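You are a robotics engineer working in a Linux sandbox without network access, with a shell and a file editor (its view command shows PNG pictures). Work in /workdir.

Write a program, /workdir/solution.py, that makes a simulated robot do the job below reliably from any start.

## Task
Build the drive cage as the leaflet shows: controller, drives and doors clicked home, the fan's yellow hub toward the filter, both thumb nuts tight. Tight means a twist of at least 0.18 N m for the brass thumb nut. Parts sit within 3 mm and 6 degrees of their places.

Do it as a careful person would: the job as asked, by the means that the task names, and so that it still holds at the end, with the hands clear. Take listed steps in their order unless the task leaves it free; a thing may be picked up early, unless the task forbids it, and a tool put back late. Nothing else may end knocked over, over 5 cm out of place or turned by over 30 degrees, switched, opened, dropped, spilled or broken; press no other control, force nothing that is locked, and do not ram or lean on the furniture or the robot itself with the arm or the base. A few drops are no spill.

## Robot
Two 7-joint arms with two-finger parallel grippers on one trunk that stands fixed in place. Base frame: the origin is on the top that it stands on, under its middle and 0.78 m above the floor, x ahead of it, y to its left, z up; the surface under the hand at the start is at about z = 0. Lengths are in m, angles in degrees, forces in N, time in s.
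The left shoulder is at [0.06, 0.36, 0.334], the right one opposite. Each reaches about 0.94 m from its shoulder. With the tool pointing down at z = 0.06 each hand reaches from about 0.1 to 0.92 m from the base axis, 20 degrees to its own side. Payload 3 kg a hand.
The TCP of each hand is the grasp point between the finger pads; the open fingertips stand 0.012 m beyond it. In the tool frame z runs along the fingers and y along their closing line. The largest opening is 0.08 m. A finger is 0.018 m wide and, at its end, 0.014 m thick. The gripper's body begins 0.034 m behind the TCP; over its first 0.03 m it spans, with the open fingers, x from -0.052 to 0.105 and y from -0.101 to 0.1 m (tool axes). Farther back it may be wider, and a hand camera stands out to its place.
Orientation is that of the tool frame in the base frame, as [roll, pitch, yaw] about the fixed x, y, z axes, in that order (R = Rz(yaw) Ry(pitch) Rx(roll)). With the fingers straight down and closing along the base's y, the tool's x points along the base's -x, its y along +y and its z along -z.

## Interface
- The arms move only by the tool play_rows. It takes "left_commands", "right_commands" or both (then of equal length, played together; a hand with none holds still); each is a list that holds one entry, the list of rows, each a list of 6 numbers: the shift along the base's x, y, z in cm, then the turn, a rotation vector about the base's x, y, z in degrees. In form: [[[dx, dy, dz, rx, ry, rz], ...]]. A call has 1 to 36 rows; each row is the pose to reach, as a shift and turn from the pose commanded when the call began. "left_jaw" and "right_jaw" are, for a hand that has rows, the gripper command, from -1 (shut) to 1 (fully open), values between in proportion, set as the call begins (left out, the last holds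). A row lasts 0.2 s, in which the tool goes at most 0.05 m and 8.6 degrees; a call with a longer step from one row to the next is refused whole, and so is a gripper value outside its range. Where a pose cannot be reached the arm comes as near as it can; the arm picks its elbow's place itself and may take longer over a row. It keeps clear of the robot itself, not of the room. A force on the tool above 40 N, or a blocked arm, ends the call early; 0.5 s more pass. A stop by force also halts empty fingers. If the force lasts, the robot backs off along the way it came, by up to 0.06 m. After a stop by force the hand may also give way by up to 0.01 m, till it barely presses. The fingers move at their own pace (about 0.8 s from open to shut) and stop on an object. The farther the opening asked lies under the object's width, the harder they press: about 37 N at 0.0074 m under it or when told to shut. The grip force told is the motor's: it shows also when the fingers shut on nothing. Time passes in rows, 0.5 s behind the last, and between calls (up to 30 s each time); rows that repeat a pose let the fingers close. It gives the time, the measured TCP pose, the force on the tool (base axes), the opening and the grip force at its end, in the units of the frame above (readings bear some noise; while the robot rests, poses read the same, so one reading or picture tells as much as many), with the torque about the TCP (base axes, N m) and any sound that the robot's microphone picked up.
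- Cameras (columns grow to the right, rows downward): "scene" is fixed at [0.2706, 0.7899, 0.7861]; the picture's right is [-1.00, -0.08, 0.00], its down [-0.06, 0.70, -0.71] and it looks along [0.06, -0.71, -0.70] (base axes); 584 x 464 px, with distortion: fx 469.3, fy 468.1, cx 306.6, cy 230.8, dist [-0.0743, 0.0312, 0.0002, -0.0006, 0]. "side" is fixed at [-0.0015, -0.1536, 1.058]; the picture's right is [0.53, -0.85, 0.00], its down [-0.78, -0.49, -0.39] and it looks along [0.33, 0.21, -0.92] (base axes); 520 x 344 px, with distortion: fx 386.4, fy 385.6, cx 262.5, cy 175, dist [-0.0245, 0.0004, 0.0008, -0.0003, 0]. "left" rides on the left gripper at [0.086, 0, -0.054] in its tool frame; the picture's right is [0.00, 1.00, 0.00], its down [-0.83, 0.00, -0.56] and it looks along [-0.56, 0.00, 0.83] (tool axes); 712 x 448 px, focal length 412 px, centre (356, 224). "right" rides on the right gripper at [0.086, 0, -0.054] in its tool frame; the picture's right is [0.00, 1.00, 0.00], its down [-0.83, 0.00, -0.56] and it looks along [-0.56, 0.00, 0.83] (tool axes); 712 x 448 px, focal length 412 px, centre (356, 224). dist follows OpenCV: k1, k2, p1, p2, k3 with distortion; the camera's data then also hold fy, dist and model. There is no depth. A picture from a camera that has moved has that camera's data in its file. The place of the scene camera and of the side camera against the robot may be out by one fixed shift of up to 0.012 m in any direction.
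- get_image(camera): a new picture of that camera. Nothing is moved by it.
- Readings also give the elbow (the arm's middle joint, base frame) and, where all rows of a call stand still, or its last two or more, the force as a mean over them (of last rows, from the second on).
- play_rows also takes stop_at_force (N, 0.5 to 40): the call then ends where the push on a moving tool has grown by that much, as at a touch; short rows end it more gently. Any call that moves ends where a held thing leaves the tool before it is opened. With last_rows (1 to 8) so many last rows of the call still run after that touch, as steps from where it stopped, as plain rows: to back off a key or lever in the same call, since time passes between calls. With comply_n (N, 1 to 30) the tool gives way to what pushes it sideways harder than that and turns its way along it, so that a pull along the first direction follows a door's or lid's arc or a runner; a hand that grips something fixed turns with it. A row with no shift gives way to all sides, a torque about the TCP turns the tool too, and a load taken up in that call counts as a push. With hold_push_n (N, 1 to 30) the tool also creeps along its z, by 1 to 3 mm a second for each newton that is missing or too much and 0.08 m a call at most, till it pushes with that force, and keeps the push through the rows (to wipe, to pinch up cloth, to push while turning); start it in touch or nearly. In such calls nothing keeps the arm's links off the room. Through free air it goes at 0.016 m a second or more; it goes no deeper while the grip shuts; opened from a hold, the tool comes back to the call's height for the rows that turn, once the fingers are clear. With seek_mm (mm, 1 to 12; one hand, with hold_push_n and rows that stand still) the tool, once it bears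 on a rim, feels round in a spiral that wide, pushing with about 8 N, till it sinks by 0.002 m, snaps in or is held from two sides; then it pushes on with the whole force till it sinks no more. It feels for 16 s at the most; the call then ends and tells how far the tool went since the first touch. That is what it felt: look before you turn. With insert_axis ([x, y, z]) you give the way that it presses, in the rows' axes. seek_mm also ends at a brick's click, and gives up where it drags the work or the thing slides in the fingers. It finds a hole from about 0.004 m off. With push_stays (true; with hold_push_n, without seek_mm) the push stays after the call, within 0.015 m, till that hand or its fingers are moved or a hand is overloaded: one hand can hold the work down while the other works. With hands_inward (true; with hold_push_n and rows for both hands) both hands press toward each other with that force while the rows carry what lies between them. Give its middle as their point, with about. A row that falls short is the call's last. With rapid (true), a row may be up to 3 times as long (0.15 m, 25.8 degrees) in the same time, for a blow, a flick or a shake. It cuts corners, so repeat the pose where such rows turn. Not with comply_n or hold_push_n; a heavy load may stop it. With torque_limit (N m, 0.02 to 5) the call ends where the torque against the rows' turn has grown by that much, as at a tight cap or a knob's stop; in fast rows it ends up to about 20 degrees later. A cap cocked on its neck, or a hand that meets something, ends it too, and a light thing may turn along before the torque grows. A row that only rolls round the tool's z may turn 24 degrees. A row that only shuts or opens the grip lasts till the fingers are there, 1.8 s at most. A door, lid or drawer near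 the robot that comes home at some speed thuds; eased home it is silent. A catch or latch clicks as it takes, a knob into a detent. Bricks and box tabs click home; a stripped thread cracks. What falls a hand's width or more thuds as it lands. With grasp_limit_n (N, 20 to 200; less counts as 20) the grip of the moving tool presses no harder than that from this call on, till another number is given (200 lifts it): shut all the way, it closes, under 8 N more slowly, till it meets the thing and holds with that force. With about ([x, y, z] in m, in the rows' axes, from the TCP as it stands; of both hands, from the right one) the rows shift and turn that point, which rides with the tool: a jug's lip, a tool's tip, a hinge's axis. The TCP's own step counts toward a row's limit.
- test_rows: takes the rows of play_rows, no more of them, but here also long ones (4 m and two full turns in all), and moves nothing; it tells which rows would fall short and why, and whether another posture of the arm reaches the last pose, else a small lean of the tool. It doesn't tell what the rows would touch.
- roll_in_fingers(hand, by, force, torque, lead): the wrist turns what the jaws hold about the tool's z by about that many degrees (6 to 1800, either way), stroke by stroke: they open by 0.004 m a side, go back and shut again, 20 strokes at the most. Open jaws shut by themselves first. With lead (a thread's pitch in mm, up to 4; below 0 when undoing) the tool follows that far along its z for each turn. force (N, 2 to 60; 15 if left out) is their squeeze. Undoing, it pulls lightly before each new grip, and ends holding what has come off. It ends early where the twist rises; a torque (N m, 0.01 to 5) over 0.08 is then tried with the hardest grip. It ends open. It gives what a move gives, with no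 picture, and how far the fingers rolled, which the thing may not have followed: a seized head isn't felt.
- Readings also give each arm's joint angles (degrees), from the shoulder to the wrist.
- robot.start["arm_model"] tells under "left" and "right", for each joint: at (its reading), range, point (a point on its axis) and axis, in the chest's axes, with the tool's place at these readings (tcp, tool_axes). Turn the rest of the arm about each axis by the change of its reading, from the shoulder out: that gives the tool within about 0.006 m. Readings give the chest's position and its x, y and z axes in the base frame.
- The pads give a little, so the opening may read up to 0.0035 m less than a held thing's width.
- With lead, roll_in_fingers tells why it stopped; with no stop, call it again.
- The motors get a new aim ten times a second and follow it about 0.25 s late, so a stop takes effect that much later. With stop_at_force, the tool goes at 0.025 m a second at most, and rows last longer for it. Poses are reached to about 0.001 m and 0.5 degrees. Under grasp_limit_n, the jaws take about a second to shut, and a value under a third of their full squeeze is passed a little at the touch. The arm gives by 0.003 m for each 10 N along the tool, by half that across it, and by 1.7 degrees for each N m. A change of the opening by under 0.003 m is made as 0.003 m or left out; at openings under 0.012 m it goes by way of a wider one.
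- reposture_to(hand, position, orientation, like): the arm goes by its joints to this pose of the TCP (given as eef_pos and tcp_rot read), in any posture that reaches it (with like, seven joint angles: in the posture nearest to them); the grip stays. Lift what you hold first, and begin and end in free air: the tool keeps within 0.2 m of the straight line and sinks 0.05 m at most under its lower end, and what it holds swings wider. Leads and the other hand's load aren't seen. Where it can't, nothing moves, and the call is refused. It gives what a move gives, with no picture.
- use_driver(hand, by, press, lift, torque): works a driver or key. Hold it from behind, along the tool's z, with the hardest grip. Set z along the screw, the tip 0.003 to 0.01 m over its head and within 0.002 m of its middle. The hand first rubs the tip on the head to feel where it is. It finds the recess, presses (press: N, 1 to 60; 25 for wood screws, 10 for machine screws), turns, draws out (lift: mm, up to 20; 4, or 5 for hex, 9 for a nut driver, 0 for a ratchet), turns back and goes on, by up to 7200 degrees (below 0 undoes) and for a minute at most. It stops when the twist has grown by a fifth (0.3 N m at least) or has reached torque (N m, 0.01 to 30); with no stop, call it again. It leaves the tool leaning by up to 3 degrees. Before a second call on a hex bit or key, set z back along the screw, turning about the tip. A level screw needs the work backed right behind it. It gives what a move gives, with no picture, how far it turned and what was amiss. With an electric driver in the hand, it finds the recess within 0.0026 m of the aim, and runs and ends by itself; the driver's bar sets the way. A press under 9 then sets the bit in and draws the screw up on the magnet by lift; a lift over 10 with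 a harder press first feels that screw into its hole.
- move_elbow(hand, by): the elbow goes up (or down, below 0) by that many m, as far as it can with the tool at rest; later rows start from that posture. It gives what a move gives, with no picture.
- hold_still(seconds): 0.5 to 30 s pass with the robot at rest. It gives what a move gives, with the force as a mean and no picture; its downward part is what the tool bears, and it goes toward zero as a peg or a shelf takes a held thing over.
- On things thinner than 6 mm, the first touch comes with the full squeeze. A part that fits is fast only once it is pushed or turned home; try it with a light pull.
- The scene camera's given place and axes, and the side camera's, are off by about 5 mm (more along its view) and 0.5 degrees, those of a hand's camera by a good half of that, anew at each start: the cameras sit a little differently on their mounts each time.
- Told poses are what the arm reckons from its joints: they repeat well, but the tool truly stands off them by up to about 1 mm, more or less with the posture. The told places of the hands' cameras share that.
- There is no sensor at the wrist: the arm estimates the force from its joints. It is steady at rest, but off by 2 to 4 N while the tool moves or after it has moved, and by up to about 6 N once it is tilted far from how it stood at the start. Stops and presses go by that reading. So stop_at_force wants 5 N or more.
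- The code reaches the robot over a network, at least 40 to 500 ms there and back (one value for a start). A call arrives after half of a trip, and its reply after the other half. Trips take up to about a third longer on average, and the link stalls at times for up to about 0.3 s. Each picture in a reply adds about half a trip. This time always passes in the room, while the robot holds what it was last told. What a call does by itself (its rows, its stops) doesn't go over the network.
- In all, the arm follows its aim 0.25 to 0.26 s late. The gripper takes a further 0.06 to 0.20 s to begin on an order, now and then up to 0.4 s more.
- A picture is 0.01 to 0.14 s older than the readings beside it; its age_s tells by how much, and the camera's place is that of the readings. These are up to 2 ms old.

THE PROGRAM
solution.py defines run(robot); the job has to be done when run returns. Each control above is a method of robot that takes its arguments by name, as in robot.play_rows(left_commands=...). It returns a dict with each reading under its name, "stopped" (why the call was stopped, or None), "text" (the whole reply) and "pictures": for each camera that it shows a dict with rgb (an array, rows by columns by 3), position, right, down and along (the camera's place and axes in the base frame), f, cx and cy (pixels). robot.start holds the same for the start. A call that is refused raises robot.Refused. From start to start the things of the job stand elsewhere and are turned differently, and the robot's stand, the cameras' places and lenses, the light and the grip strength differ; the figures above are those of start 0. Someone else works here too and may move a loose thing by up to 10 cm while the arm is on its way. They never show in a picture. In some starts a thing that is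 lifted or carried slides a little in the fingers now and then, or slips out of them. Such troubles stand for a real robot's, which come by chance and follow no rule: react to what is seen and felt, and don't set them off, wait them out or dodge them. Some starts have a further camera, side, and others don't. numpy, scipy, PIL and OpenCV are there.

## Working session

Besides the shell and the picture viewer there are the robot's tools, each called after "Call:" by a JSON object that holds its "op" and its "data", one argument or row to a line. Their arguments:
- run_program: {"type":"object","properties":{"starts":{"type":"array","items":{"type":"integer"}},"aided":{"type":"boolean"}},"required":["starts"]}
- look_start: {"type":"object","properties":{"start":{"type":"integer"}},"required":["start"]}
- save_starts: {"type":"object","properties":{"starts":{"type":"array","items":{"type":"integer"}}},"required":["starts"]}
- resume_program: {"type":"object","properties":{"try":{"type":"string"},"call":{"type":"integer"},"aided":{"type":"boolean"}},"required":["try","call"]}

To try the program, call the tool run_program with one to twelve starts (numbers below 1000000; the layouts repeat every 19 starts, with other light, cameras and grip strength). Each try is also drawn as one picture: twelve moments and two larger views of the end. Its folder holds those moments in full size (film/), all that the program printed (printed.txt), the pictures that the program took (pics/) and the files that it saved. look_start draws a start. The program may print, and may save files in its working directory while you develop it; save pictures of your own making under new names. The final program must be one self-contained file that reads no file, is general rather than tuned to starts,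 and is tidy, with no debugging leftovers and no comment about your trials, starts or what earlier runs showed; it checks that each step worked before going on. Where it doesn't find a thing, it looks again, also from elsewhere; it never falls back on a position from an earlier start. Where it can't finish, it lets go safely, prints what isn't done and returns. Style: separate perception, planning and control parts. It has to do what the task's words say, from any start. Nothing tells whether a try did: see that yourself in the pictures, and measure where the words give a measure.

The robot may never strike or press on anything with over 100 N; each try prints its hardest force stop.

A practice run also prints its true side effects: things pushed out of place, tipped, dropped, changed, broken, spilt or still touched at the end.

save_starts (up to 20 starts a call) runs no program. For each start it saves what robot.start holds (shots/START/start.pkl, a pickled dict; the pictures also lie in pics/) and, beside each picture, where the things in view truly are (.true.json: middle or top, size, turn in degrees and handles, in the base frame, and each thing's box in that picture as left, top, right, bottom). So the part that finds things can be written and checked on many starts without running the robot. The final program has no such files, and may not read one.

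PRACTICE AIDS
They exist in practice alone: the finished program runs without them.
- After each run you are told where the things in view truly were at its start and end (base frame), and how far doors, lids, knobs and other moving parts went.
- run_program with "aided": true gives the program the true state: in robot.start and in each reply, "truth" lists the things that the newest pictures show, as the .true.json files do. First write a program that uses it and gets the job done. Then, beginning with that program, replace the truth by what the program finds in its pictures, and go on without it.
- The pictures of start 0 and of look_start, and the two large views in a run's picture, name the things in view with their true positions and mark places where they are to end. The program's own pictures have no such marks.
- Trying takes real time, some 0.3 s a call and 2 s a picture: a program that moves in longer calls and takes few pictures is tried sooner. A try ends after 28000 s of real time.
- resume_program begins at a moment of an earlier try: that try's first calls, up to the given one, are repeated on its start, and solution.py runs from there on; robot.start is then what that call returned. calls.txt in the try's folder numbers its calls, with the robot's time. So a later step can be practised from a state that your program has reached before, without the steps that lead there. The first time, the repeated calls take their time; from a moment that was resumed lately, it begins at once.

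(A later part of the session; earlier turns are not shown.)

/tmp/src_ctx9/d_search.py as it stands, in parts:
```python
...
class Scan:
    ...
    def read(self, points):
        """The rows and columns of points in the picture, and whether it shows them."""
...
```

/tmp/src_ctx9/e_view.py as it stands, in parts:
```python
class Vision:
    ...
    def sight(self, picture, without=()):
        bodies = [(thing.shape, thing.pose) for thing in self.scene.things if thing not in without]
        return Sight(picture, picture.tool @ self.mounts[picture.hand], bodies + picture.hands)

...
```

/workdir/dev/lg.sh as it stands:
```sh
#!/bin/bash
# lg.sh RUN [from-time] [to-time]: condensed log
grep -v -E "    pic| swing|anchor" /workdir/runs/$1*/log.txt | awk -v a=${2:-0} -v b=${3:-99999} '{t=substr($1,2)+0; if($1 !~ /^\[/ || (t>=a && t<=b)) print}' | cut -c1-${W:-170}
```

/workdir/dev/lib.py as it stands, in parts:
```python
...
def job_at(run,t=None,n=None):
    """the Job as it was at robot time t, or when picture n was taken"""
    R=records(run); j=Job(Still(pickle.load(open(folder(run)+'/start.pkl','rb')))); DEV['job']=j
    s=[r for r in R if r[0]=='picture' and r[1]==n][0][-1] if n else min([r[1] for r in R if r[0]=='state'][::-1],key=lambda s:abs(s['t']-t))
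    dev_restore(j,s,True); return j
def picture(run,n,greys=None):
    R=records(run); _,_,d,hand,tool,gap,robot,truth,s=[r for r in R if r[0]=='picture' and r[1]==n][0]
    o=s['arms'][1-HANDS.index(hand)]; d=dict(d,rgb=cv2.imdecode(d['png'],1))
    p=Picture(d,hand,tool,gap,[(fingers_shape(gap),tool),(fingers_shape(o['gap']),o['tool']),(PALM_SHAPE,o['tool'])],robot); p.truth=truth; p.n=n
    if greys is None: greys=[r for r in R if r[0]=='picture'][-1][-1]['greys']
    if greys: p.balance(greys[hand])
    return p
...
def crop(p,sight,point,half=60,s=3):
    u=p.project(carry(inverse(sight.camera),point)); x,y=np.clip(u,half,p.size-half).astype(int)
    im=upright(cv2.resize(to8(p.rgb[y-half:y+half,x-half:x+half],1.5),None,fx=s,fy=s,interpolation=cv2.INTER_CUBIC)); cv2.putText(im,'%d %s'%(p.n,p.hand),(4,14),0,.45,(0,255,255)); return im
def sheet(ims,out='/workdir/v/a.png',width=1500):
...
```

```bash
cd /workdir && cat src/d_search.py
```

```text
# --- Searching the table. Each colour of the shapes belongs to a tint that can be told apart in a picture.

TINTS = ("black", "dark", "green", "red", "gold", "white", "blue", "orange", "cream", "paper", "table")
TINT_OF = {"black": "black", "slate": "dark", "green": "green", "red": "red", "yellow": "gold",
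           "brass": "gold", "white": "white", "blue": "blue", "orange": "orange", "tan": "cream", "paper": "paper"}


def ramp(values, low, high):
    return np.clip((values - low) / (high - low), 0, 1)


def tint_maps(rgb):
    """For each pixel and tint, how well they agree: 0 to 255."""
    hue, saturation, value = cv2.split(cv2.cvtColor(np.maximum(rgb, 1), cv2.COLOR_RGB2HSV))

    def band(centre, half, least_saturation, least_value):
        return (ramp(np.abs((hue - centre + 180) % 360 - 180), half + 6, half) * ramp(value, least_value - 12, least_value)
                * ramp(saturation, 0.6 * least_saturation, least_saturation))

    maps = {"green": band(132, 24, 0.4, 48), "red": band(0, 9, 0.42, 45), "gold": band(48, 12, 0.42, 55),
            "blue": band(216, 9, 0.52, 60), "orange": band(21, 8, 0.55, 70),
            "white": ramp(value, 125, 160) * ramp(saturation, 0.35, 0.22),
            "cream": np.maximum(band(32, 18, 0.1, 80), ramp(value, 145, 170)) * ramp(saturation, 0.45, 0.35),
            "table": ramp(saturation, 0.16, 0.08) * ramp(value, 45, 65)}
    dull = 1 - np.max([maps[t] for t in ("green", "red", "gold", "blue")], 0)
    maps["black"], maps["dark"] = dull * ramp(value, 72, 52), dull * ramp(value, 90, 70)
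    maps["paper"] = ndimage.grey_closing(ndimage.grey_opening(maps["cream"], 3), 61)  # the drawings are filled in
    return np.stack([(255 * maps[t]).astype(np.uint8) for t in TINTS], -1)


class Scan:
    """A sight in the base frame prepared for searching: its tints, and how far it sees past known things.
    What is dark beyond the table's extent is the floor."""

    def __init__(self, sight, extent):
        self.sight, picture = sight, sight.picture
        self.to_camera = inverse(sight.camera)
        self.maps = tint_maps(picture.rgb)
        rays = picture.rays(np.stack(np.meshgrid(*map(np.arange, picture.size)), -1)[::4, ::4]) @ sight.camera[:3, :3].T
        ground = sight.camera[:2, 3] + rays[..., :2] * sight.camera[2, 3] / np.maximum(-rays[..., 2:], 1e-3)
        on_table = np.all(np.abs(ground - np.mean(extent, 1)) < np.ptp(extent, axis=1) / 2 + 0.01, -1).astype(np.uint8)
        for tint in ("black", "dark"):
            self.maps[..., TINTS.index(tint)] *= cv2.resize(on_table, picture.size, interpolation=cv2.INTER_NEAREST)
        hidden = np.zeros(picture.rgb.shape[:2], np.uint8)
        for corners in picture.robot:
            local = carry(self.to_camera, corners)
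            if local[:, 2].min() > 0.005:
                cv2.fillConvexPoly(hidden, cv2.convexHull(picture.project(local).astype(np.int32)), 1)
        self.reach = np.where(cv2.dilate(hidden, np.ones((11, 11), np.uint8)) > 0, 0, 9).astype(np.float16)

    def explain(self, shape, pose):
        """Takes a known body into account: nothing is looked for in it or behind it."""
        picture = self.sight.picture
        corners = picture.project(carry(self.to_camera @ pose, shape.corners))
        low, high = (np.clip(c, 0, picture.size).astype(int) for c in (corners.min(0) - 4, corners.max(0) + 4))
        if (high - low).min() < 4:
            return
        pixels = np.stack(np.meshgrid(np.arange(low[0], high[0], 2), np.arange(low[1], high[1], 2)), -1)
        depth = self.sight.render([(shape, pose)], pixels.reshape(-1, 2))[0].reshape(pixels.shape[:2])
        depth = cv2.erode(np.minimum(depth - 8 * MM, 9).astype(np.float32), np.ones((3, 3), np.uint8))
        patch = self.reach[low[1]:high[1], low[0]:high[0]]
        patch[:] = np.minimum(patch, depth.repeat(2, 0).repeat(2, 1)[:patch.shape[0], :patch.shape[1]])

    def tint(self, at, index):
        """How well the pixels at some rows and columns agree with a tint: 0 to 1."""
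        return self.maps[(*at, index)] / 255

    def read(self, points):
        """The rows and columns of points in the picture, and whether it shows them."""
        picture, local = self.sight.picture, carry(self.to_camera, points)
        pixels = picture.project(local)
        column, row = np.moveaxis(np.rint(np.clip(pixels, 0, picture.size - 1)).astype(int), -1, 0)
        seen = picture.shows(pixels) & (local[..., 2] > 0.03) & (np.linalg.norm(local, axis=-1) < self.reach[row, column])
        return (row, column), seen


class Stance:
    """One way in which a part can rest, with sample points of how it then looks from each direction.
    Its pose is given by x, y, the height of what it stands on, and its heading."""

    STEP, SIDE, SAMPLES = 0.22, 9, 30

    def __init__(self, kind, rotation, mark_mm, mark_tint, yaws=360):
        self.kind, self.shape, self.yaws = kind, SHAPES[kind], yaws
        heights = carry(rotation, self.shape.corners)[:, 2]
        self.pose, self.top = shift(z=-heights.min()) @ rotation, np.ptp(heights)
        self.tilt = tilt_of(rotation)
        self.steady = self.tilt > 0 or kind in ("fan", "bar", "nut")  # the others topple easily when upright
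        self.bases = (0.0, 0.008, 0.015)[:2 + (kind == "bar")]  # the table, a rest's plate, the saddles on it
        if not self.steady and kind != "door":
            self.bases = (0.008,)
        self.mark, self.mark_tint = carry(self.pose, np.array(mark_mm) * MM), TINTS.index(mark_tint)
        self.solid_tints = np.array([TINTS.index(TINT_OF[s.colour]) if s.colour in TINT_OF else -1
                                     for s in self.shape.solids] + [-1])
        self.groups = [t for t in np.unique(self.solid_tints) if t >= 0] + [-1]  # the last group lies outside
        count = (self.SIDE ** 2, len(self.groups) * self.SAMPLES)
        self.points, self.tints, self.weights = np.zeros(count + (3,)), np.zeros(count, int), np.zeros(count)
        self.ready = np.zeros(count[0], bool)

    def placed(self, x, y, z, yaw):
        return shift(x, y, z) @ turn("z", yaw) @ self.pose

    def sample(self, key):
        """Samples each tint of the part, and the surroundings, as they show from one direction."""
        flat = (np.array(divmod(key, self.SIDE)) - self.SIDE // 2) * self.STEP
        toward = unit(np.r_[flat, np.sqrt(max(0.1, 1 - flat @ flat))])
        centre, corners = carry(self.pose, self.shape.centre), carry(self.pose, self.shape.corners)
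        u = unit(np.cross([0, 1, 0], toward))
        v, pitch = np.cross(toward, u), max(0.8 * MM, self.shape.radius / 70)
        a, b = np.meshgrid(*[np.arange(w.min() - 7 * pitch, w.max() + 7 * pitch, pitch)
                             for w in ((corners - centre) @ u, (corners - centre) @ v)])
        eye = centre + toward
        rays = unit(centre + a[..., None] * u + b[..., None] * v - eye)
        depth, which, normal = self.shape.cast(carry(inverse(self.pose), eye), rays.reshape(-1, 3) @ self.pose[:3, :3])
        depth, which, upward = (w.reshape(a.shape) for w in (depth, which, normal @ self.pose[2, :3]))
        away, nearest = ndimage.distance_transform_edt(which < 0, return_indices=True)
        points, tints = eye + rays * depth[tuple(nearest)][..., None], self.solid_tints[which[tuple(nearest)]]
        exposed = np.exp((points[..., 2] - self.top) / (0.03 if self.top < 0.2 else 1.0))  # low points may be hidden
        exposed *= np.where(which < 0, 1, 0.1 + 0.9 * np.clip(upward, 0, 1))  # and sides lie in the shade
        for g, tint in enumerate(self.groups):
            inside = (which >= 0) & (tints == tint)
            where = inside if tint >= 0 else (away > 2) & (away < 6) & (tints >= 0)
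            area = np.cumsum(exposed[where]) * pitch ** 2
            if len(area):
                picks = np.searchsorted(area, (np.arange(self.SAMPLES) * 0.618 + 0.3) % 1 * area[-1])
                part = slice(g * self.SAMPLES, (g + 1) * self.SAMPLES)
                self.points[key, part], self.tints[key, part] = points[where][picks], tints[where][picks]
                self.weights[key, part] = min(1.0, area[-1] / (60 * MM ** 2))
        self.ready[key] = True

    def scores(self, places, scans):
        """How well the scans bear out the part at each place (rows of x, y, z, yaw): 0 to 1."""
        spin = np.exp(1j * np.radians(places[:, 3]))
        shape = (len(places), len(self.groups))
        agreed, weighed, framed = np.zeros(shape), np.zeros(shape), np.zeros(shape)
        for scan in scans:
            middle = places[:, :3] + [0, 0, self.top / 2]
            near = np.flatnonzero(scan.sight.picture.shows(scan.sight.picture.project(carry(scan.to_camera, middle)),
                                                           -self.shape.radius * 1200))
            toward = unit(scan.sight.camera[:3, 3] - middle[near])
            flat = (toward[:, 0] + 1j * toward[:, 1]) / spin[near] / self.STEP
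            row, column = (np.clip(np.rint(w) + self.SIDE // 2, 0, self.SIDE - 1).astype(int) for w in (flat.real, flat.imag))
            keys = row * self.SIDE + column
            for key in np.unique(keys[~self.ready[keys]]):
                self.sample(key)
            points = self.points[keys]
            turned = (points[..., 0] + 1j * points[..., 1]) * spin[near, None]
            at, seen = scan.read(np.stack([turned.real, turned.imag, points[..., 2]], -1) + places[near, None, :3])
            values, table = scan.tint(at, self.tints[keys]), scan.tint(at, TINTS.index("table"))
            values[:, -self.SAMPLES:] = ((1 - values) * (0.4 + 0.6 * table))[:, -self.SAMPLES:]
            seen &= (scan.reach[at] > 8) | (self.tints[keys] != TINTS.index("dark"))  # that may be what lies behind
            weights = (seen * self.weights[keys]).reshape(len(near), len(self.groups), self.SAMPLES)
            agreed[near] += (values.reshape(weights.shape) * weights).mean(2)
            weighed[near] += weights.mean(2)
            framed[near] += ((seen | (scan.reach[at] > 0) & (scan.reach[at] < 8)) * self.weights[keys]).reshape(weights.shape).mean(2)
        counts, open_share = np.minimum(1, weighed / 0.25), weighed.sum(1) / np.maximum(framed.sum(1), 1e-3)
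        needed = [self.groups.index(self.mark_tint), -1]
        counts[:, needed], weighed[:, needed] = 1.5, np.maximum(weighed[:, needed], 0.5)
        fits = np.log(0.05 + 0.95 * agreed / np.maximum(weighed, 1e-3))
        plainly_seen = np.sqrt(np.minimum(1, 2 * open_share)) if TINTS[self.mark_tint] == "dark" else 1
        return np.exp((counts * fits).sum(1) / counts.sum(1)) * plainly_seen

    def seeds(self, scans, region, base, occupied):
        """Free points in the region (x and y ranges) where the scans show the part's mark at its height."""
        spacing = 0.004 if self.shape.radius < 0.2 else 0.02
        x, y = np.meshgrid(*[np.arange(low, high, spacing) for low, high in region])
        points = np.stack([x, y, np.full(x.shape, self.mark[2] + base)], -1)
        share, views = np.zeros(x.shape), np.zeros(x.shape)
        for scan in scans:
            at, seen = scan.read(points)
            seen &= (scan.reach[at] > 8) | (TINTS[self.mark_tint] != "dark")
            share, views = share + seen * scan.tint(at, self.mark_tint), views + seen
        share = cv2.GaussianBlur(share / np.maximum(views, 1), (0, 0), 0.7)
        merit = share - 0.9 * cv2.GaussianBlur(share, (0, 0), 6)
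        ridges = merit >= np.minimum(ndimage.maximum_filter(merit, (1, 3)), ndimage.maximum_filter(merit, (3, 1)))
        points = points[ridges & (share > 0.2)][np.argsort(-merit[ridges & (share > 0.2)])[:3000]]
        return points[Boxes.dots(points).clearances(occupied, far=0.002) > -2 * MM][:500]

    def search(self, scans, region, base, occupied, count):
        """The best places in the region, each as (score, pose)."""
        marks = self.seeds(scans, region, base, occupied)
        yaws = np.arange(0, self.yaws, 12.0 if self.shape.radius < 0.1 else 5.0)
        back = np.exp(1j * np.radians(yaws)) * (self.mark[0] + 1j * self.mark[1])
        places = np.stack(np.broadcast_arrays(marks[:, :1] - back.real, marks[:, 1:2] - back.imag, base, yaws), -1)
        places = places.reshape(-1, 4)
        scores = np.concatenate([self.scores(places[i:i + 1500], scans) for i in range(0, len(places), 1500)] or [[]])
        likely = np.argsort(-scores)[:2000]
        if len(likely):
            gaps = HULLS[self.kind].at([self.placed(*place) for place in places[likely]]).clearances(occupied, far=0.0)
            places, scores = places[likely], scores[likely] * (gaps.reshape(len(likely), -1).min(1) > -6 * MM)
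        found, random = [], np.random.default_rng(0)
        while len(found) < count and scores.max(initial=0) > 0.2:
            best = places[scores.argmax()]
            scores[(np.linalg.norm(places[:, :2] - best[:2], axis=1) < 0.012 + self.shape.radius / 10)
                   & (np.abs((places[:, 3] - best[3] + self.yaws / 2) % self.yaws - self.yaws / 2) < 40)] = 0
            size, stride = 1.0, max(3 * MM, self.shape.radius / 15)
            while size > 0.15:
                trials = best + size * random.normal(size=(50, 4)) * [stride, stride, 2 * MM * (self.top < 0.04), 4]
                trials[0], trials[:, 2] = best, np.clip(trials[:, 2], 0, 0.02)
                merits = self.scores(trials, scans)
                best, size = trials[merits.argmax()], size * (1.0 if merits.max() > merits[0] + 0.01 else 0.6)
            found.append((merits.max(), self.placed(*best)))
        return found


def lying(kind, mark_mm, mark_tint, tilts, yaws=360):
    return [Stance(kind, turn("y", tilt), mark_mm, mark_tint, yaws) for tilt in tilts]


STANCES = {
    "cage": lying("cage", (-76, -33, 127), "red", (0,)),
    "leaflet": lying("leaflet", (180, -80, 25), "paper", (0,)),
    "controller": lying("controller", (-3.2, 27, 50), "red", (0, 90, -90)),
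    "drive": lying("drive", (0, -22, 49), "green", (0, 90, -90)),
    "fan": lying("fan", (0, 0, 33), "dark", (0, 90, -90)),
    "filter": lying("filter", (0, -16, 61), "white", (0, 90, -90)),
    "door": lying("door", (0, -18, 8), "blue", (90, -90, 35, -35, 115, -115, 0)),
    "bar": lying("bar", (0, 0, 4), "orange", (0,), yaws=180),
    "nut": lying("nut", (8, 0, 5), "gold", (0,), yaws=12),
}
```

```bash
cd /workdir && cat src/b_shapes.py && cat src/c_edges.py
```

```text
# --- The shapes. The cage's x runs from the controller to the filter, its y to the studs' side and
# --- its z up from the table. Each part has the cage's axes when it is in place.

COLOURS = {  # as an upward face looks where the table shows as TABLE_GREY
    "black": (42, 41, 42), "slate": (58, 58, 61), "green": (54, 138, 68), "red": (120, 38, 34),
    "yellow": (170, 145, 28), "white": (180, 175, 165), "blue": (42, 85, 154), "orange": (180, 86, 42),
    "brass": (140, 115, 48), "steel": (111, 116, 128), "silver": (150, 150, 152), "grey": (128, 128, 130),
    "tan": (100, 92, 75), "shade": (19, 24, 21), "finger": (200, 205, 210), "paper": (200, 188, 172),
}
TABLE_GREY = 102.0
RIM, POST_TOP, STUD_TOP = 128.0, 135.8, 156.0
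STUDS = ((-100.0, 22.0), (100.0, 22.0))
BAYS = (-50.0, -26.0, -2.0, 22.0)
GUIDES = [(-76.0, 2.2, "red")] + [(x, 7.6, "green") for x in BAYS] + [(52.0, 15.6, "yellow"), (80.0, 5.6, "white")]


def cage_shape():
    solids = [box(pm(104), pm(38), (10, 18), "shade", plain=True), box(pm(124), pm(52), (0, 10), "tan", plain=True)]
    for s in (-1, 1):
        solids += [box(pm(106), (38 * s, 40 * s), (10, RIM - 1.7), "steel"),
                   box((104 * s, 106 * s), pm(38), (10, RIM - 1.7), "steel"),
                   prism([(35.4 * s, 122), (35.4 * s, 126), (37.4 * s, RIM), (40.1 * s, RIM), (40.1 * s, 126.5),
                          (38 * s, 122)], 0, pm(94), "black"),
                   box(pm(94), (37.8 * s, 38 * s), (18, 122), "shade", plain=True)]
        for (x, width, colour), t in itertools.product(GUIDES, (-1, 1)):
            inner, outer = x + t * width / 2, x + t * (width / 2 + 3.2)
            solids.append(prism([(inner, 18), (inner, RIM - 2.4), (inner + 2.2 * t, RIM - 0.1), (outer, RIM - 1.1),
                                 (outer, 18)], 1, (30.8 * s, 35.6 * s), colour))
    for x, y in STUDS:
        solids += [box((x - 6.5, x + 6.5), (y - 9, y + 9), (105, POST_TOP), "steel", bevel=0.8),
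                   disc((x, y), 3, 2, (POST_TOP, STUD_TOP), "silver", sides=8, plain=True)]
    return Shape(solids, spacing=2.5)


def fingers_shape(gap):
    """Both fingers in the tool frame at an opening."""
    solids = []
    for s in (-1, 1):
        face = gap / MM / 2
        solids += [box(pm(9.2), (s * (face + 2.5), s * (face + 9.1)), (-3, 8.9), "black"),
                   box(pm(9.2), (s * face, s * (face + 2.5)), (-3, 8.9), "black", plain=True),
                   box(pm(9.2), (s * face, s * (face + 9.1)), (-7, -3), "black", plain=True),
                   box(pm(9.2), (s * (face + 9.1), s * (face + 13.7)), (-7, 8.9), "finger", plain=True),
                   prism([(s * (face + 7), -6.5), (s * (face + 14), -6.5), (s * (face + 26), -24),
                          (s * (face + 26), -36), (s * (face + 16), -36), (s * (face + 16), -22)],
                         0, pm(10.5), "finger", plain=True)]
    return Shape(solids, spacing=1.0)


def rest_shape(half_length, half_width, height, *holders):
    """A plate with holders, each given by its x and y ranges."""
    return Shape([box(pm(half_length), pm(half_width), (0, 8), "grey")]
                 + [box(xs, ys, (8, height), "grey", plain=True) for xs, ys in holders], spacing=4)


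CAGE = cage_shape()
SHAPES = {
    "cage": CAGE,
    "leaflet": Shape([prism([(-93, 0), (-90, 0), (53, 265), (50, 265)], 0, pm(210), "paper")], spacing=10),
    "drive rest": rest_shape(98, 50, 28, *[((x - 7, x + 7), pm(39)) for x in (-78, -43, -12, 18, 48, 78)]),
    "fan rest": rest_shape(105, 50, 20, ((66, 88), pm(39)), *[((x - 6.5, x + 6.5), pm(39)) for x in (-79, -43, -7, 29)]),
    "bar rest": rest_shape(120, 40, 15, *[((x - 4, x + 4), (7, 33)) for x in pm(61)]),
    "controller": Shape([box((-4, -2.4), pm(35), pm(55), "red"),
                         box((-2.4, 4), pm(19.5), (3, 52.5), "slate", plain=True),
                         box((-4.05, -2.35), pm(28), (-55.05, -49), "yellow")]
                        + [box((-2.5, -2.35), (y - 6, y + 6), (-25.5, -11.5), "slate") for y in (-16, 0, 16)]),
    "drive": Shape([box(pm(3.5), pm(35), (-44.7, 50), "slate", bevel=1.0),
                    box(pm(3.55), (-30, -14), (-30.3, 50.05), "green"),
                    box((3, 3.55), (-9, 31.5), (-23, 37.5), "silver")]
                   + [box(pm(3.5), ys, (-50, -44), "slate", bevel=1.0) for ys in ((-35, -30), (8, 35))]),
    "fan": Shape([prism(clipped(35, 35, 1.8), 0, pm(7.5), "slate", bevel=0.3),
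                  disc((0, 0), 12.9, 0, (7, 7.55), "yellow")]),
    "filter": Shape([box(pm(2.5), pm(35), (-64, 45.5), "white", bevel=0.8),
                     box(pm(2.5), (-27.8, -4), (45.5, 64.2), "white", bevel=0.8),
                     box(pm(2.55), pm(28.8), (-5.7, 36.8), "slate"),
                     box(pm(2.55), pm(28.8), (-55, -12.8), "slate")]),
    "door": Shape([box(pm(11), pm(40), (-8.7, -0.9), "black", bevel=1.0),
                   box(pm(3.5), pm(34.7), (-14.5, -8.7), "black"),
                   box(pm(4), (-34.3, -2.3), (-0.9, 14.4), "blue", bevel=1.0)]),
    "bar": Shape([prism(clipped(110, 9, 1.2), 2, pm(4), "orange", bevel=0.3)]
                 + [disc((x, 0), 3.4, 2, pm(4.02), "shade", sides=12) for x in pm(100)]),
    "nut": Shape([disc((0, 0), 12.8, 2, (-2.5, 6.5), "brass", sides=20),
                  disc((0, 0), 6, 2, (-6.5, -2.5), "brass", sides=12, plain=True),
                  disc((0, 0), 3.3, 2, (6, 6.52), "shade", sides=12)]),
}
RESTS = {"controller": ("drive rest", (42, 0)), "fan": ("fan rest", (-77, 0)), "bar": ("bar rest", (0, -20))}


class Place:
    """Where a part belongs in the cage's frame. It meets the cage at the height `mouth`, and may be let go
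    up to `drop` above its place; `symmetries` are turns that leave it the same."""

    def __init__(self, kind, position, mouth, drop, clicks=False, symmetries=(np.eye(4),)):
        self.kind, self.pose, self.clicks, self.symmetries = kind, shift(*np.array(position) * MM), clicks, symmetries
        self.entry = mouth * MM - SHAPES[kind].corners[:, 2].min() - self.pose[2, 3]
        self.drop = drop * MM


def leaflet_places():
    """All places in the leaflet's order."""
    return ([Place("controller", (-72.8, 0, 75), RIM, 80, clicks=True)]
            + [Place("drive", (x, 0, 70), RIM, 80, clicks=True) for x in BAYS]
            + [Place("fan", (52, 0, 97), RIM, 40), Place("filter", (80, 0, 84), RIM, 80)]
            + [Place("door", (x, 0, 136.7), RIM, 0, clicks=True) for x in BAYS]
            + [Place("bar", (0, STUDS[0][1], POST_TOP + 4), STUD_TOP, 9, symmetries=(np.eye(4), turn("z", 180)))]
            + [Place("nut", (x, y, POST_TOP + 14.5), STUD_TOP, 6, symmetries=[turn("z", a) for a in range(0, 360, 30)])
               for x, y in STUDS])


# ======================================================================================
# Perception
# ======================================================================================

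def table_colour(rgb):
    """The raw colour of the grey that fills most of a picture."""
    pixels = np.asarray(rgb, float)[::4, ::4].reshape(-1, 3)
    level = pixels.mean(1)
    neutral = pixels[(np.ptp(pixels, axis=1) < 0.3 * level) & (level > 0.6 * np.median(level))]
    return np.median(neutral if len(neutral) > 200 else pixels, axis=0)


class Picture:
    """A hand camera's picture, with the pose and opening of the hand that took it. `hands` are the bodies
    (shape, pose) of both hands at that time, and `robot` the corners of all boxes of the robot that hide the view."""

    def __init__(self, data, hand, tool, gap, hands=(), robot=()):
        self.hand, self.tool, self.gap, self.hands, self.robot = hand, tool, gap, list(hands), list(robot)
        self.focal, self.centre = data["f"], np.array([data["cx"], data["cy"]]) - 0.5
        self.rgb = cv2.GaussianBlur(np.asarray(data["rgb"], np.float32), (0, 0), 0.6)
        self.size = np.array(self.rgb.shape[1::-1])

    def balance(self, grey):
        """Makes `grey`, the table's colour in this camera, show as TABLE_GREY, and evens out the arms' shadows."""
        rgb = self.rgb * np.float32(TABLE_GREY / grey)
        small = cv2.resize(rgb, None, fx=1 / 8, fy=1 / 8, interpolation=cv2.INTER_AREA)
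        level = small.mean(2)
        plain = ((np.ptp(small, axis=2) < 0.12 * level) & (level > 55) & (level < 165)).astype(np.float32)
        light, share = (cv2.GaussianBlur(w, (0, 0), 5) + 0.05 for w in (plain * level / TABLE_GREY, plain))
        self.rgb = rgb / cv2.resize(light / share, rgb.shape[1::-1])[..., None]

    def project(self, points):
        """Pixels of points in the camera's frame."""
        return self.focal * points[..., :2] / np.maximum(points[..., 2:], 1e-4) + self.centre

    def rays(self, pixels):
        flat = (np.asarray(pixels, float) - self.centre) / self.focal
        return unit(np.concatenate([flat, np.ones(flat.shape[:-1] + (1,))], -1))

    def shows(self, pixels, border=0):
        return np.all((pixels >= border) & (pixels <= self.size - 1 - border), axis=-1)


class Sight:
    """A picture with its camera's pose, the way up and the other bodies (shape, pose), all in one frame."""

    def __init__(self, picture, camera, others=(), up=(0.0, 0.0, 1.0)):
        self.picture, self.camera, self.others, self.up = picture, camera, list(others), np.array(up)

    def render(self, bodies, pixels):
        """Distance, body, solid and expected colour at each pixel; what hits no body shows the table."""
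        rays = self.picture.rays(pixels) @ self.camera[:3, :3].T
        depth, body, solid = np.full(len(rays), np.inf), np.full(len(rays), -1), np.full(len(rays), -1)
        colour = np.full((len(rays), 3), TABLE_GREY)
        for index, (shape, pose) in enumerate(bodies):
            origin, local = carry(inverse(pose), self.camera[:3, 3]), rays @ pose[:3, :3]
            to_centre = shape.centre - origin
            near = np.flatnonzero(to_centre @ to_centre - np.maximum(local @ to_centre, 0) ** 2 <= shape.radius ** 2)
            if not len(near):
                continue
            distance, which, normal = shape.cast(origin, local[near])
            hit = distance < depth[near]
            upward = normal[hit] @ (self.up @ pose[:3, :3])
            palette = np.array([COLOURS[s.colour] for s in shape.solids], float)
            colour[near[hit]] = palette[which[hit]] * (0.5 + 0.5 * np.clip(upward, -0.2, 1))[:, None]
            depth[near[hit]], body[near[hit]], solid[near[hit]] = distance[hit], index, which[hit]
        return depth, body, solid, colour


class Outline:
    """The edges of a shape that should show in a sight, each with the step in colour to look for."""

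    LEAST_STEP = 26.0

    def __init__(self, shape, pose, sight):
        self.sight = sight
        picture, to_camera = sight.picture, inverse(sight.camera) @ pose
        eye = inverse(to_camera)[:3, 3]
        view = unit(shape.points - eye)
        facing_a, facing_b = (np.sum(side * view, 1) < 0 for side in (shape.side_a, shape.side_b))
        outward = unit(np.cross(shape.tangents, view))
        outward *= np.sign(np.sum(outward * (shape.side_a + shape.side_b), 1))[:, None]
        rounding = shape.bevels[:, None] * (outward - shape.side_a - shape.side_b)
        contour = facing_a != facing_b
        points = shape.points + np.where(contour[:, None], rounding, 0)
        local = carry(to_camera, points)
        ids = np.flatnonzero((contour | (facing_a & facing_b & (shape.bevels < 0.4 * MM))) & (local[:, 2] > 0.02)
                             & (np.abs(np.sum(view * shape.tangents, 1)) < 0.97)
                             & picture.shows(picture.project(local), 4))
        sharp = carry(to_camera, shape.points[ids])
        pixels = picture.project(sharp)
        along = unit(picture.project(sharp + 1e-4 * shape.tangents[ids] @ to_camera[:3, :3].T) - pixels)
        across = along[:, ::-1] * [1, -1]
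        depth, body, solid, colour = (
            a.reshape((4, len(ids)) + a.shape[1:]) for a in sight.render(
                [(shape, pose)] + sight.others, np.vstack([pixels + k * across for k in (-1.6, -0.05, 0.05, 1.6)])))
        distance = np.linalg.norm(sharp, axis=1)
        own = (body == 0) & (solid == shape.owners[ids]) & (np.abs(depth - distance) < 2 * MM)
        hidden = ((body != 0) & (depth < distance - 2 * MM)).any(0)
        step = colour[3] - colour[0]
        strength = np.linalg.norm(step, axis=1)
        keep = (own[1] | own[2]) & ~hidden & (strength > self.LEAST_STEP) & (
            np.sum((colour[2] - colour[1]) * step, 1) > 0.5 * strength ** 2)
        self.ids, self.points, self.across = ids[keep], points[ids[keep]], across[keep]
        self.direction, self.strength = unit(step[keep]).astype(np.float32), strength[keep]
        self.colours = np.array([s.colour for s in shape.solids])[shape.owners[self.ids]]
        edges = shape.owners[self.ids] * 10000 + shape.faces[self.ids] @ [100, 1]
        _, edge, counts = np.unique(edges, return_inverse=True, return_counts=True)
        self.share = 1 / np.maximum(1, counts[edge] / 4)  # points of one edge share its errors
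        self.found = self.weight = None

    def pixels(self, pose):
        return self.sight.picture.project(carry(inverse(self.sight.camera) @ pose, self.points))

    def search(self, pose, radius):
        """Finds each edge point in the picture, within `radius` pixels across the edge."""
        pixels = self.pixels(pose)
        self.found, self.weight = pixels, np.zeros(len(pixels))
        if not len(pixels):
            return
        offsets = np.arange(-radius - 1.5, radius + 1.51, 0.5)
        line = pixels[:, None] + offsets[:, None] * self.across[:, None]
        profile = 0
        for k in (-1.5, 0, 1.5):
            at = (line + k * self.across[:, None, ::-1] * [1, -1]).astype(np.float32)
            profile = profile + cv2.remap(self.sight.picture.rgb, at[..., 0], at[..., 1], cv2.INTER_CUBIC,
                                          borderMode=cv2.BORDER_REPLICATE) / 3
        level = np.einsum("nsc,nc->ns", profile, self.direction)
        slope = level[:, 4:] - level[:, :-4]
        left, middle, right = slope[:, :-2], slope[:, 1:-1], slope[:, 2:]
        places = offsets[3:-3]
        merit = np.minimum(middle / self.strength[:, None], 0.6) * np.exp(-0.5 * (places / radius) ** 2)
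        merit[(middle < left) | (middle <= right) | (middle < 7)] = 0
        rows, best = np.arange(len(pixels)), merit.argmax(1)
        a, b, c = left[rows, best], middle[rows, best], right[rows, best]
        offset = places[best] + 0.25 * np.clip((c - a) / np.maximum(2 * b - a - c, 1e-6), -1, 1)
        self.found = pixels + offset[:, None] * self.across
        self.weight = np.where(merit[rows, best] > 0, np.clip(b / 30, 0, 1) ** 2, 0)

    def misses(self, pose):
        return np.sum((self.found - self.pixels(pose)) * self.across, 1)

    def equations(self, pose, scale):
        """Misses in pixels, their robust weights, the points, and how a shift of a point changes its miss."""
        world, camera = carry(pose, self.points), self.sight.camera
        local = carry(inverse(camera), world)
        depth = np.maximum(local[:, 2:], 1e-3)
        pull = np.c_[self.across, -np.sum(self.across * local[:, :2], 1) / depth[:, 0]] * self.sight.picture.focal / depth
        miss = self.misses(pose)
        weight = self.weight * self.share / (1 + (miss / scale) ** 2) ** 2 / max(0.5, scale / 2) ** 2
        return miss, weight, world, pull @ camera[:3, :3].T

    def matched(self, pose, within=1.2):
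        return (self.weight > 0) & (np.abs(self.misses(pose)) < within)


class Fit:
    """A fitted pose, the number of edge points that the pictures bear out, and their share: each colour counts."""

    def __init__(self, pose, outlines):
        self.pose, self.outlines = pose, outlines
        matched = np.concatenate([o.matched(pose) for o in outlines])
        colours = np.concatenate([o.colours for o in outlines])
        weights = np.minimum(1, np.concatenate([o.strength for o in outlines]) / 80) ** 2
        totals = np.array([(weights * (colours == c)).sum() for c in np.unique(colours)])
        shares = np.array([(weights * matched * (colours == c)).sum() for c in np.unique(colours)]) / totals
        self.count = int(matched.sum())
        self.support = float(np.average(shares, weights=np.sqrt(totals))) if len(totals) else 0.0


def fit_pose(shape, pose, sights, slack, radii=(6, 3, 2), axes=np.eye(3)):
    """Fits a pose to the sights' edges. `slack` is how far it may be off: three shifts in mm and three turns
    in degrees, along `axes`."""
    prior, both = pose, np.kron(np.eye(2), axes)
    stiffness = both @ np.diag(1 / np.r_[np.array(slack[:3]) * MM, np.radians(slack[3:])] ** 2) @ both.T
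    outlines = []
    for radius in radii:
        outlines = [Outline(shape, pose, sight) for sight in sights]
        for outline in outlines:
            outline.search(pose, radius)
        for scale in (radius, radius / 2, radius / 2, radius / 2.5):
            information = stiffness.copy()
            drive = stiffness @ np.r_[prior[:3, 3] - pose[:3, 3], rotation_vector(prior[:3, :3] @ pose[:3, :3].T)]
            for outline in outlines:
                miss, weight, world, pull = outline.equations(pose, scale)
                rows = np.c_[pull, np.cross(world - pose[:3, 3], pull)]
                information += rows.T @ (rows * weight[:, None])
                drive += rows.T @ (miss * weight)
            step = np.linalg.solve(information, drive)
            pose = frame(pose[:3, 3] + step[:3], twist(step)[:3, :3] @ pose[:3, :3])
    return Fit(pose, outlines)


def fit_mount(mount, told, fingers, sights=(), cage=np.eye(4), radii=(5, 3, 2, 2)):
    """Fits where a camera sits on its hand, from a picture of the fingers and from sights of the cage.
    Returns the mount and the cage's pose."""
    stiffness = np.diag(1 / np.r_[[4 * MM] * 3, np.radians([0.4] * 3), [0.1, 0.1, 1.0 * MM],
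                                  np.radians([0.15, 0.15, 30])] ** 2)
    level = shift(*cage[:2, 3]) @ turn("z", heading(cage))
    for radius in radii:
        own = Outline(fingers_shape(fingers.gap), np.eye(4), Sight(fingers, mount, up=(0, 0, -1)))
        views = [Outline(CAGE, cage, Sight(s.picture, s.picture.tool @ mount, s.others)) for s in sights]
        for outline in [own] + views:
            outline.search(np.eye(4) if outline is own else cage, radius)
        for scale in (radius, radius / 2, radius / 2, radius / 2.5):
            information = stiffness.copy()
            drive = stiffness @ np.concatenate([
                np.r_[a[:3, 3] - b[:3, 3], rotation_vector(a[:3, :3] @ b[:3, :3].T)]
                for a, b in ((told, mount), (level, cage))])
            for outline in [own] + views:
                on_cage = outline is not own
                tool = outline.sight.picture.tool if on_cage else np.eye(4)
                outline.sight.camera = tool @ mount
                miss, weight, world, pull = outline.equations(cage if on_cage else np.eye(4), scale)
                lever = np.cross(world - outline.sight.camera[:3, 3], pull)
                rows = np.c_[-pull @ tool[:3, :3], -lever @ tool[:3, :3],
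                             on_cage * np.c_[pull, np.cross(world - cage[:3, 3], pull)]]
                weight = weight * (0.03 if on_cage else 1.0)  # the arm's own errors enter the cage's views
                information += rows.T @ (rows * weight[:, None])
                drive += rows.T @ (miss * weight)
            step = np.linalg.solve(information, drive)
            mount, cage = (frame(T[:3, 3] + s[:3], twist(s)[:3, :3] @ T[:3, :3])
                           for T, s in ((mount, step[:6]), (cage, step[6:])))
    return mount, cage
```

```bash
cd /workdir && grep -n "^def \|^class \|    def " src/a_geometry.py | cut -c1-150; W=200 dev/lg.sh 036_start3 | grep -v "^\[[0-9]* [0-9]*\]     [a-z]" | awk '/pick drive/{n++} n>=4' | head -50
```

```text
26:def unit(v):
31:def shift(x=0.0, y=0.0, z=0.0):
37:def turn(axis, degrees):
46:def frame(position, rotation):
52:def inverse(T):
56:def carry(T, points):
60:def twist(step):
65:def rotation_vector(R):
69:def gap_between(A, B):
75:def blend(A, B, shares):
82:def swivelled(T, degrees, about=None):
88:def tilt_of(T):
92:def heading(T):
96:class Solid:
99:    def __init__(self, corners_mm, colour, bevel=0.0, plain=False):
115:def box(xs, ys, zs, colour, **more):
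119:def prism(outline, axis, span, colour, **more):
124:def disc(centre, radius, axis, span, colour, sides=16, **more):
130:def pm(half):
134:def clipped(a, b, corner):
139:class Shape:
142:    def __init__(self, solids, spacing=1.5):
163:    def cast(self, origin, rays):
181:class Boxes:
184:    def __init__(self, centres, axes, halves, skins):
188:    def __len__(self):
191:    def __add__(self, other):
196:    def spanning(cls, *spans_mm, rounding=0.0):
203:    def dots(cls, points):
207:    def around(cls, shape):
213:    def grown(self, margin_mm):
216:    def pick(self, which):
219:    def at(self, poses):
226:    def corners(self):
230:    def bounds(self):
235:    def bottom(self):
238:    def nearest(self, points):
243:    def clearances(self, other, far=0.03):
255:    def gaps_to(self, other):
269:    def clearance(self, other, far=0.03):
272:    def clears(self, other, margin=0.0):
[322 370] pick drive left <406.0 215.9 58.0|0.1 0.1 -54.4> hold <0.0 0.0 47.0|-180.0 -12.0 -90.0> 0.02
[326 371] track drive 0.79 80 <-0.3 0.3 0.0|-0.0 -0.1 -1.3>
[326 371]       truth drive err [0.  0.3 0. ] yaw -55.0 tilt 0
[330 373] track drive 0.74 153 <0.1 0.2 0.1|0.1 -0.0 0.2>
[330 373]       truth drive err [0.2 0.3 0.1] yaw -55.0 tilt 0
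[336 375]  grip 6.60 7.00 [0.8 0.1 2.4]
[347 379]  observer <291.7 -190.3 326.3|-179.7 20.8 -89.8>
[347 381]  held 0.92 459 <0.3 -0.8 0.9|0.1 0.1 0.3>
[347 381]       truth drive err [ 0.2 -0.3  0.7] yaw -90.0 tilt 0
[352 385]  held 0.95 371 <-0.4 0.1 -0.4|-0.3 0.1 0.0>
[352 385]       truth drive err [-0.2 -0.   0.2] yaw -90.0 tilt 0
[352 385]  miss 0.70 <-0.3 0.0 -0.4|-0.0 0.2 -0.1>
[360 387]  lowered 20.09 19.00 [0.2 0.1 1.9]
[364 391]  check (0.9420177385565078, 279) <-0.1 -0.6 2.7|-0.4 -0.2 0.3>
[364 391]       truth drive err [-0.2 -0.3 -1.4] yaw -90.0 tilt 0
[376 393]    ! play_rows stopped in row 18 (left hand): FORCE (line) {'heard': 'snap'} [0.4 0.3 1.6] [ 2.1  0.9 -2. ]
[376 393]  pressed 20.00 0.92 [0.4 0.3 1.6] 1
[380 396]  check (0.9346322854062056, 267) <-0.1 -0.4 1.5|-0.1 -0.2 0.5>
[380 396]       truth drive err [-0.2 -0.3 -0.4] yaw -90.0 tilt 0
[380 396] === fill drive 22.00
[380 396] pick drive left <388.5 240.4 58.0|0.1 0.2 -54.4> hold <0.0 24.0 43.0|-180.0 0.0 -90.0> 0.02
[385 398] track drive 0.85 83 <0.8 -0.1 0.0|-0.0 -0.2 0.8>
[385 398]       truth drive err [ 0.9 -0.3  0. ] yaw -55.0 tilt 0
[388 399] track drive 0.89 187 <-0.4 0.5 0.0|-0.1 -0.0 -1.1>
[388 399]       truth drive err [1.1 0.3 0. ] yaw -55.0 tilt 0
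[394 401]  grip 6.60 7.00 [ 0.3 -0.7  2.2]
[403 405]    ! reposture_to stopped (left hand): the held thing left the tool; the commanded pose is now the measured one {'heard': 'thud'} [0.7 1.2 2.1] [-1.4  2.  -0.5]
[403 405] TROUBLE the left arm didn't get there: stopped (left hand): the held thing left the tool; the commanded pose is now the measured one
[403 405] === fill drive 22.00
[411 410] facing drive [(np.int64(207), np.int64(16))]
[411 410] found drive 0.23 <496.2 175.8 8.2|179.2 -88.9 -52.3>
[411 413] track drive 0.47 382 <-4.6 -2.2 3.4|-1.1 1.1 0.0>
[421 419] track drive 0.37 306 <3.3 2.2 0.0|1.5 1.1 -0.0>
[425 422] facing drive [(np.int64(123), np.int64(3))]
[425 422] found drive 0.34 <494.6 181.1 8.6|159.1 -89.0 -36.4>
[431 427] track drive 0.41 329 <2.9 3.1 -1.3|2.8 0.9 0.4>
[436 430] facing drive [(np.int64(83), np.int64(1))]
[436 430] found drive 0.17 <509.3 151.5 23.3|44.2 89.7 175.9>
[442 436] track drive 0.40 252 <11.7 -1.9 -1.1|-0.5 0.2 -0.2>
[448 439] facing drive [(np.int64(110), np.int64(38))]
[448 439] found drive 0.33 <494.0 171.2 11.4|-110.2 -89.3 -117.9>
[455 447] track drive 0.39 325 <0.1 -1.7 -1.4|-2.6 0.2 -0.7>
[459 449] facing drive [(np.int64(134), np.int64(0))]
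[459 449] found drive 0.29 <489.4 165.6 7.0|117.3 -89.4 27.9>
[466 455] track drive 0.32 278 <-3.4 -2.5 -0.1|-3.1 0.2 0.5>
[498 470] facing drive [(np.int64(124), np.int64(7))]
[498 470] found drive 0.33 <494.7 180.1 9.6|76.3 -89.5 45.7>
[505 476] track drive 0.38 306 <1.9 3.0 -1.6|3.8 -0.2 0.5>
[510 479] facing drive [(np.int64(159), np.int64(2))]
[510 479] found drive 0.25 <493.2 171.5 7.5|-164.2 -89.1 -60.3>
```

```bash
cd /workdir && cat dev/lib.py | head -70; W=200 dev/lg.sh 036_start3 400 430 >/dev/null; grep "    pic" runs/036_start3/log.txt | awk '{t=substr($1,2)+0; if (t>=403 && t<=445) printf "%s %s %s; ", $1,$4,$5}'
```

```text
import glob, pickle, json, sys, os, time, tempfile
for _f in sorted(glob.glob('/workdir/src/*.py')): exec(compile(open(_f).read(), _f, 'exec'), globals())
_cwd=os.getcwd(); os.chdir(tempfile.mkdtemp()); exec(compile(open('/workdir/dev/debug.py').read(),'debug','exec'),globals()); os.chdir(_cwd)
DEV['log']=sys.stdout
def log_before(): pass
class Still:
    class Refused(Exception): pass
    def __init__(s,start): s.start=start
def folder(run): return sorted(glob.glob('/workdir/runs/%s*'%run))[0]
_R={}
def records(run):
    if run not in _R: _R[run]=dev_records(folder(run))
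    return _R[run]
def job_at(run,t=None,n=None):
    """the Job as it was at robot time t, or when picture n was taken"""
    R=records(run); j=Job(Still(pickle.load(open(folder(run)+'/start.pkl','rb')))); DEV['job']=j
    s=[r for r in R if r[0]=='picture' and r[1]==n][0][-1] if n else min([r[1] for r in R if r[0]=='state'][::-1],key=lambda s:abs(s['t']-t))
    dev_restore(j,s,True); return j
def picture(run,n,greys=None):
    R=records(run); _,_,d,hand,tool,gap,robot,truth,s=[r for r in R if r[0]=='picture' and r[1]==n][0]
    o=s['arms'][1-HANDS.index(hand)]; d=dict(d,rgb=cv2.imdecode(d['png'],1))
    p=Picture(d,hand,tool,gap,[(fingers_shape(gap),tool),(fingers_shape(o['gap']),o['tool']),(PALM_SHAPE,o['tool'])],robot); p.truth=truth; p.n=n
    if greys is None: greys=[r for r in R if r[0]=='picture'][-1][-1]['greys']
    if greys: p.balance(greys[hand])
    return p
def upright(im): return cv2.rotate(im,cv2.ROTATE_180)
def to8(rgb,gamma=1.4): return np.ascontiguousarray((255*np.clip(rgb/255,0,1)**(1/gamma)).astype(np.uint8)[...,::-1])
def plain(p,s=.7):
    im=cv2.resize(upright(to8(p.rgb)),None,fx=s,fy=s,interpolation=cv2.INTER_AREA); cv2.putText(im,'%d %s'%(p.n,p.hand),(4,14),0,.45,(0,255,255)); return im
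def show(outlines,poses,s=2,crop=True,pad=20):
    o=outlines[0]; im=cv2.resize(to8(o.sight.picture.rgb,1.5),None,fx=s,fy=s,interpolation=cv2.INTER_CUBIC); al=[]
    for o,T in zip(outlines,poses):
        px=o.pixels(T); m=o.matched(T); al.append(px)
        for u,g in zip((px+.5)*s-.5,m): cv2.circle(im,tuple(np.round(u*8).astype(int)),8,(0,255,255) if g else (255,0,255),-1,cv2.LINE_AA,3)
    al=np.vstack(al)
    if crop and len(al):
        lo=np.maximum((al.min(0)-pad)*s,0).astype(int); hi=((al.max(0)+pad)*s).astype(int); im=im[lo[1]:hi[1],lo[0]:hi[0]]
    return upright(im)
def crop(p,sight,point,half=60,s=3):
    u=p.project(carry(inverse(sight.camera),point)); x,y=np.clip(u,half,p.size-half).astype(int)
    im=upright(cv2.resize(to8(p.rgb[y-half:y+half,x-half:x+half],1.5),None,fx=s,fy=s,interpolation=cv2.INTER_CUBIC)); cv2.putText(im,'%d %s'%(p.n,p.hand),(4,14),0,.45,(0,255,255)); return im
def sheet(ims,out='/workdir/v/a.png',width=1500):
    rows=[];cur=[];w=0
    for i in ims:
        if w+i.shape[1]>width and cur: rows.append(cur);cur=[];w=0
        cur.append(i[:,:width]);w+=i.shape[1]
    rows.append(cur); R=[]; width=max(sum(i.shape[1] for i in r) for r in rows)
    for r in rows:
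        H=max(i.shape[0] for i in r); x=np.hstack([cv2.copyMakeBorder(i,0,H-i.shape[0],0,0,0) for i in r]); R.append(cv2.copyMakeBorder(x,0,0,0,width-x.shape[1],0))
    if os.path.exists(out): os.remove(out)
    cv2.imwrite(out,np.vstack(R))
def draw_boxes(im,B,proj,col=(0,255,255)):
    sg=np.array(list(itertools.product((-1,1),repeat=3)))
    for c,A,h in zip(B.centres,B.axes,B.halves):
        X=c+(sg*h)@A.T
        for i in range(8):
            for j in range(i):
                if np.abs(sg[i]-sg[j]).sum()==2:
                    u,ok=proj(X[i]+np.linspace(0,1,8)[:,None]*(X[j]-X[i])); u=u[ok]
                    if len(u)>1: cv2.polylines(im,[np.round(u).astype(np.int32)],False,col,1,cv2.LINE_AA)
def ortho_sheet(sc,things,res=.0025):
    x,y=np.meshgrid(np.arange(.9,-.08,-res),np.arange(.8,-.7,-res),indexing='ij'); X=np.stack([x,y,0*x],-1); im=np.zeros(x.shape+(3,),np.uint8); best=np.full(x.shape,9.)
    for s in sc:
        p=s.sight.picture; l=carry(s.to_camera,X); px=p.project(l); at,seen=s.read(X); ok=p.shows(px)&(s.reach[at]>0); d=np.linalg.norm(X[...,:2]-s.sight.camera[:2,3],axis=-1); m=ok&(d<best); best[m]=d[m]
        im[m]=np.clip(p.rgb[at][m]*1.3,0,255)[:,::-1]
    for t in things:
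        c=carry(t.pose,t.shape.corners); u=np.c_[(.8-c[:,1])/res,(.9-c[:,0])/res].astype(np.int32); cv2.polylines(im,[cv2.convexHull(u)],True,(255,0,255),1); cv2.putText(im,'%s%.2f'%(t.kind[:2],t.merit),tuple(int(w) for w in u.min(0)),0,.38,(0,255,255))
    return im

def match_truth(things,truth):
[408 65 left; [411 66 left; [418 67 left; [421 68 left; [425 69 left; [428 70 left; [431 71 left; [436 72 left; [439 73 left; [442 74 left; 
```

```bash
cd /workdir && cat > /tmp/a.py <<'EOF'
exec(open('/workdir/dev/lib.py').read())
ims=[]
j=job_at('036_start3',n=66)
for n in (65,66,67,68):
    p=picture('036_start3',n); s=j.vision.sight(p); ims.append(crop(p,s,np.array([.492,.171,.02]),110,1.7))
    print([ {k:v for k,v in t.items() if k!='box'} for t in p.truth if t['name']=='slim drive' and t['centre'][0]>.4])
sheet(ims)
EOF
OMP_NUM_THREADS=1 python3 /tmp/a.py | head -3
```

```text
[{'name': 'slim drive', 'centre': [0.492, 0.171, 0.02], 'size': [0.007, 0.07, 0.1], 'yaw': -44.0, 'tilt': 110, 'foot_top_z': [0.0, 0.041]}]
[{'name': 'slim drive', 'centre': [0.492, 0.171, 0.02], 'size': [0.007, 0.07, 0.1], 'yaw': -44.0, 'tilt': 110, 'foot_top_z': [0.0, 0.041]}]
[{'name': 'slim drive', 'centre': [0.492, 0.171, 0.02], 'size': [0.007, 0.07, 0.1], 'yaw': -44.0, 'tilt': 110, 'foot_top_z': [0.0, 0.041]}]
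```

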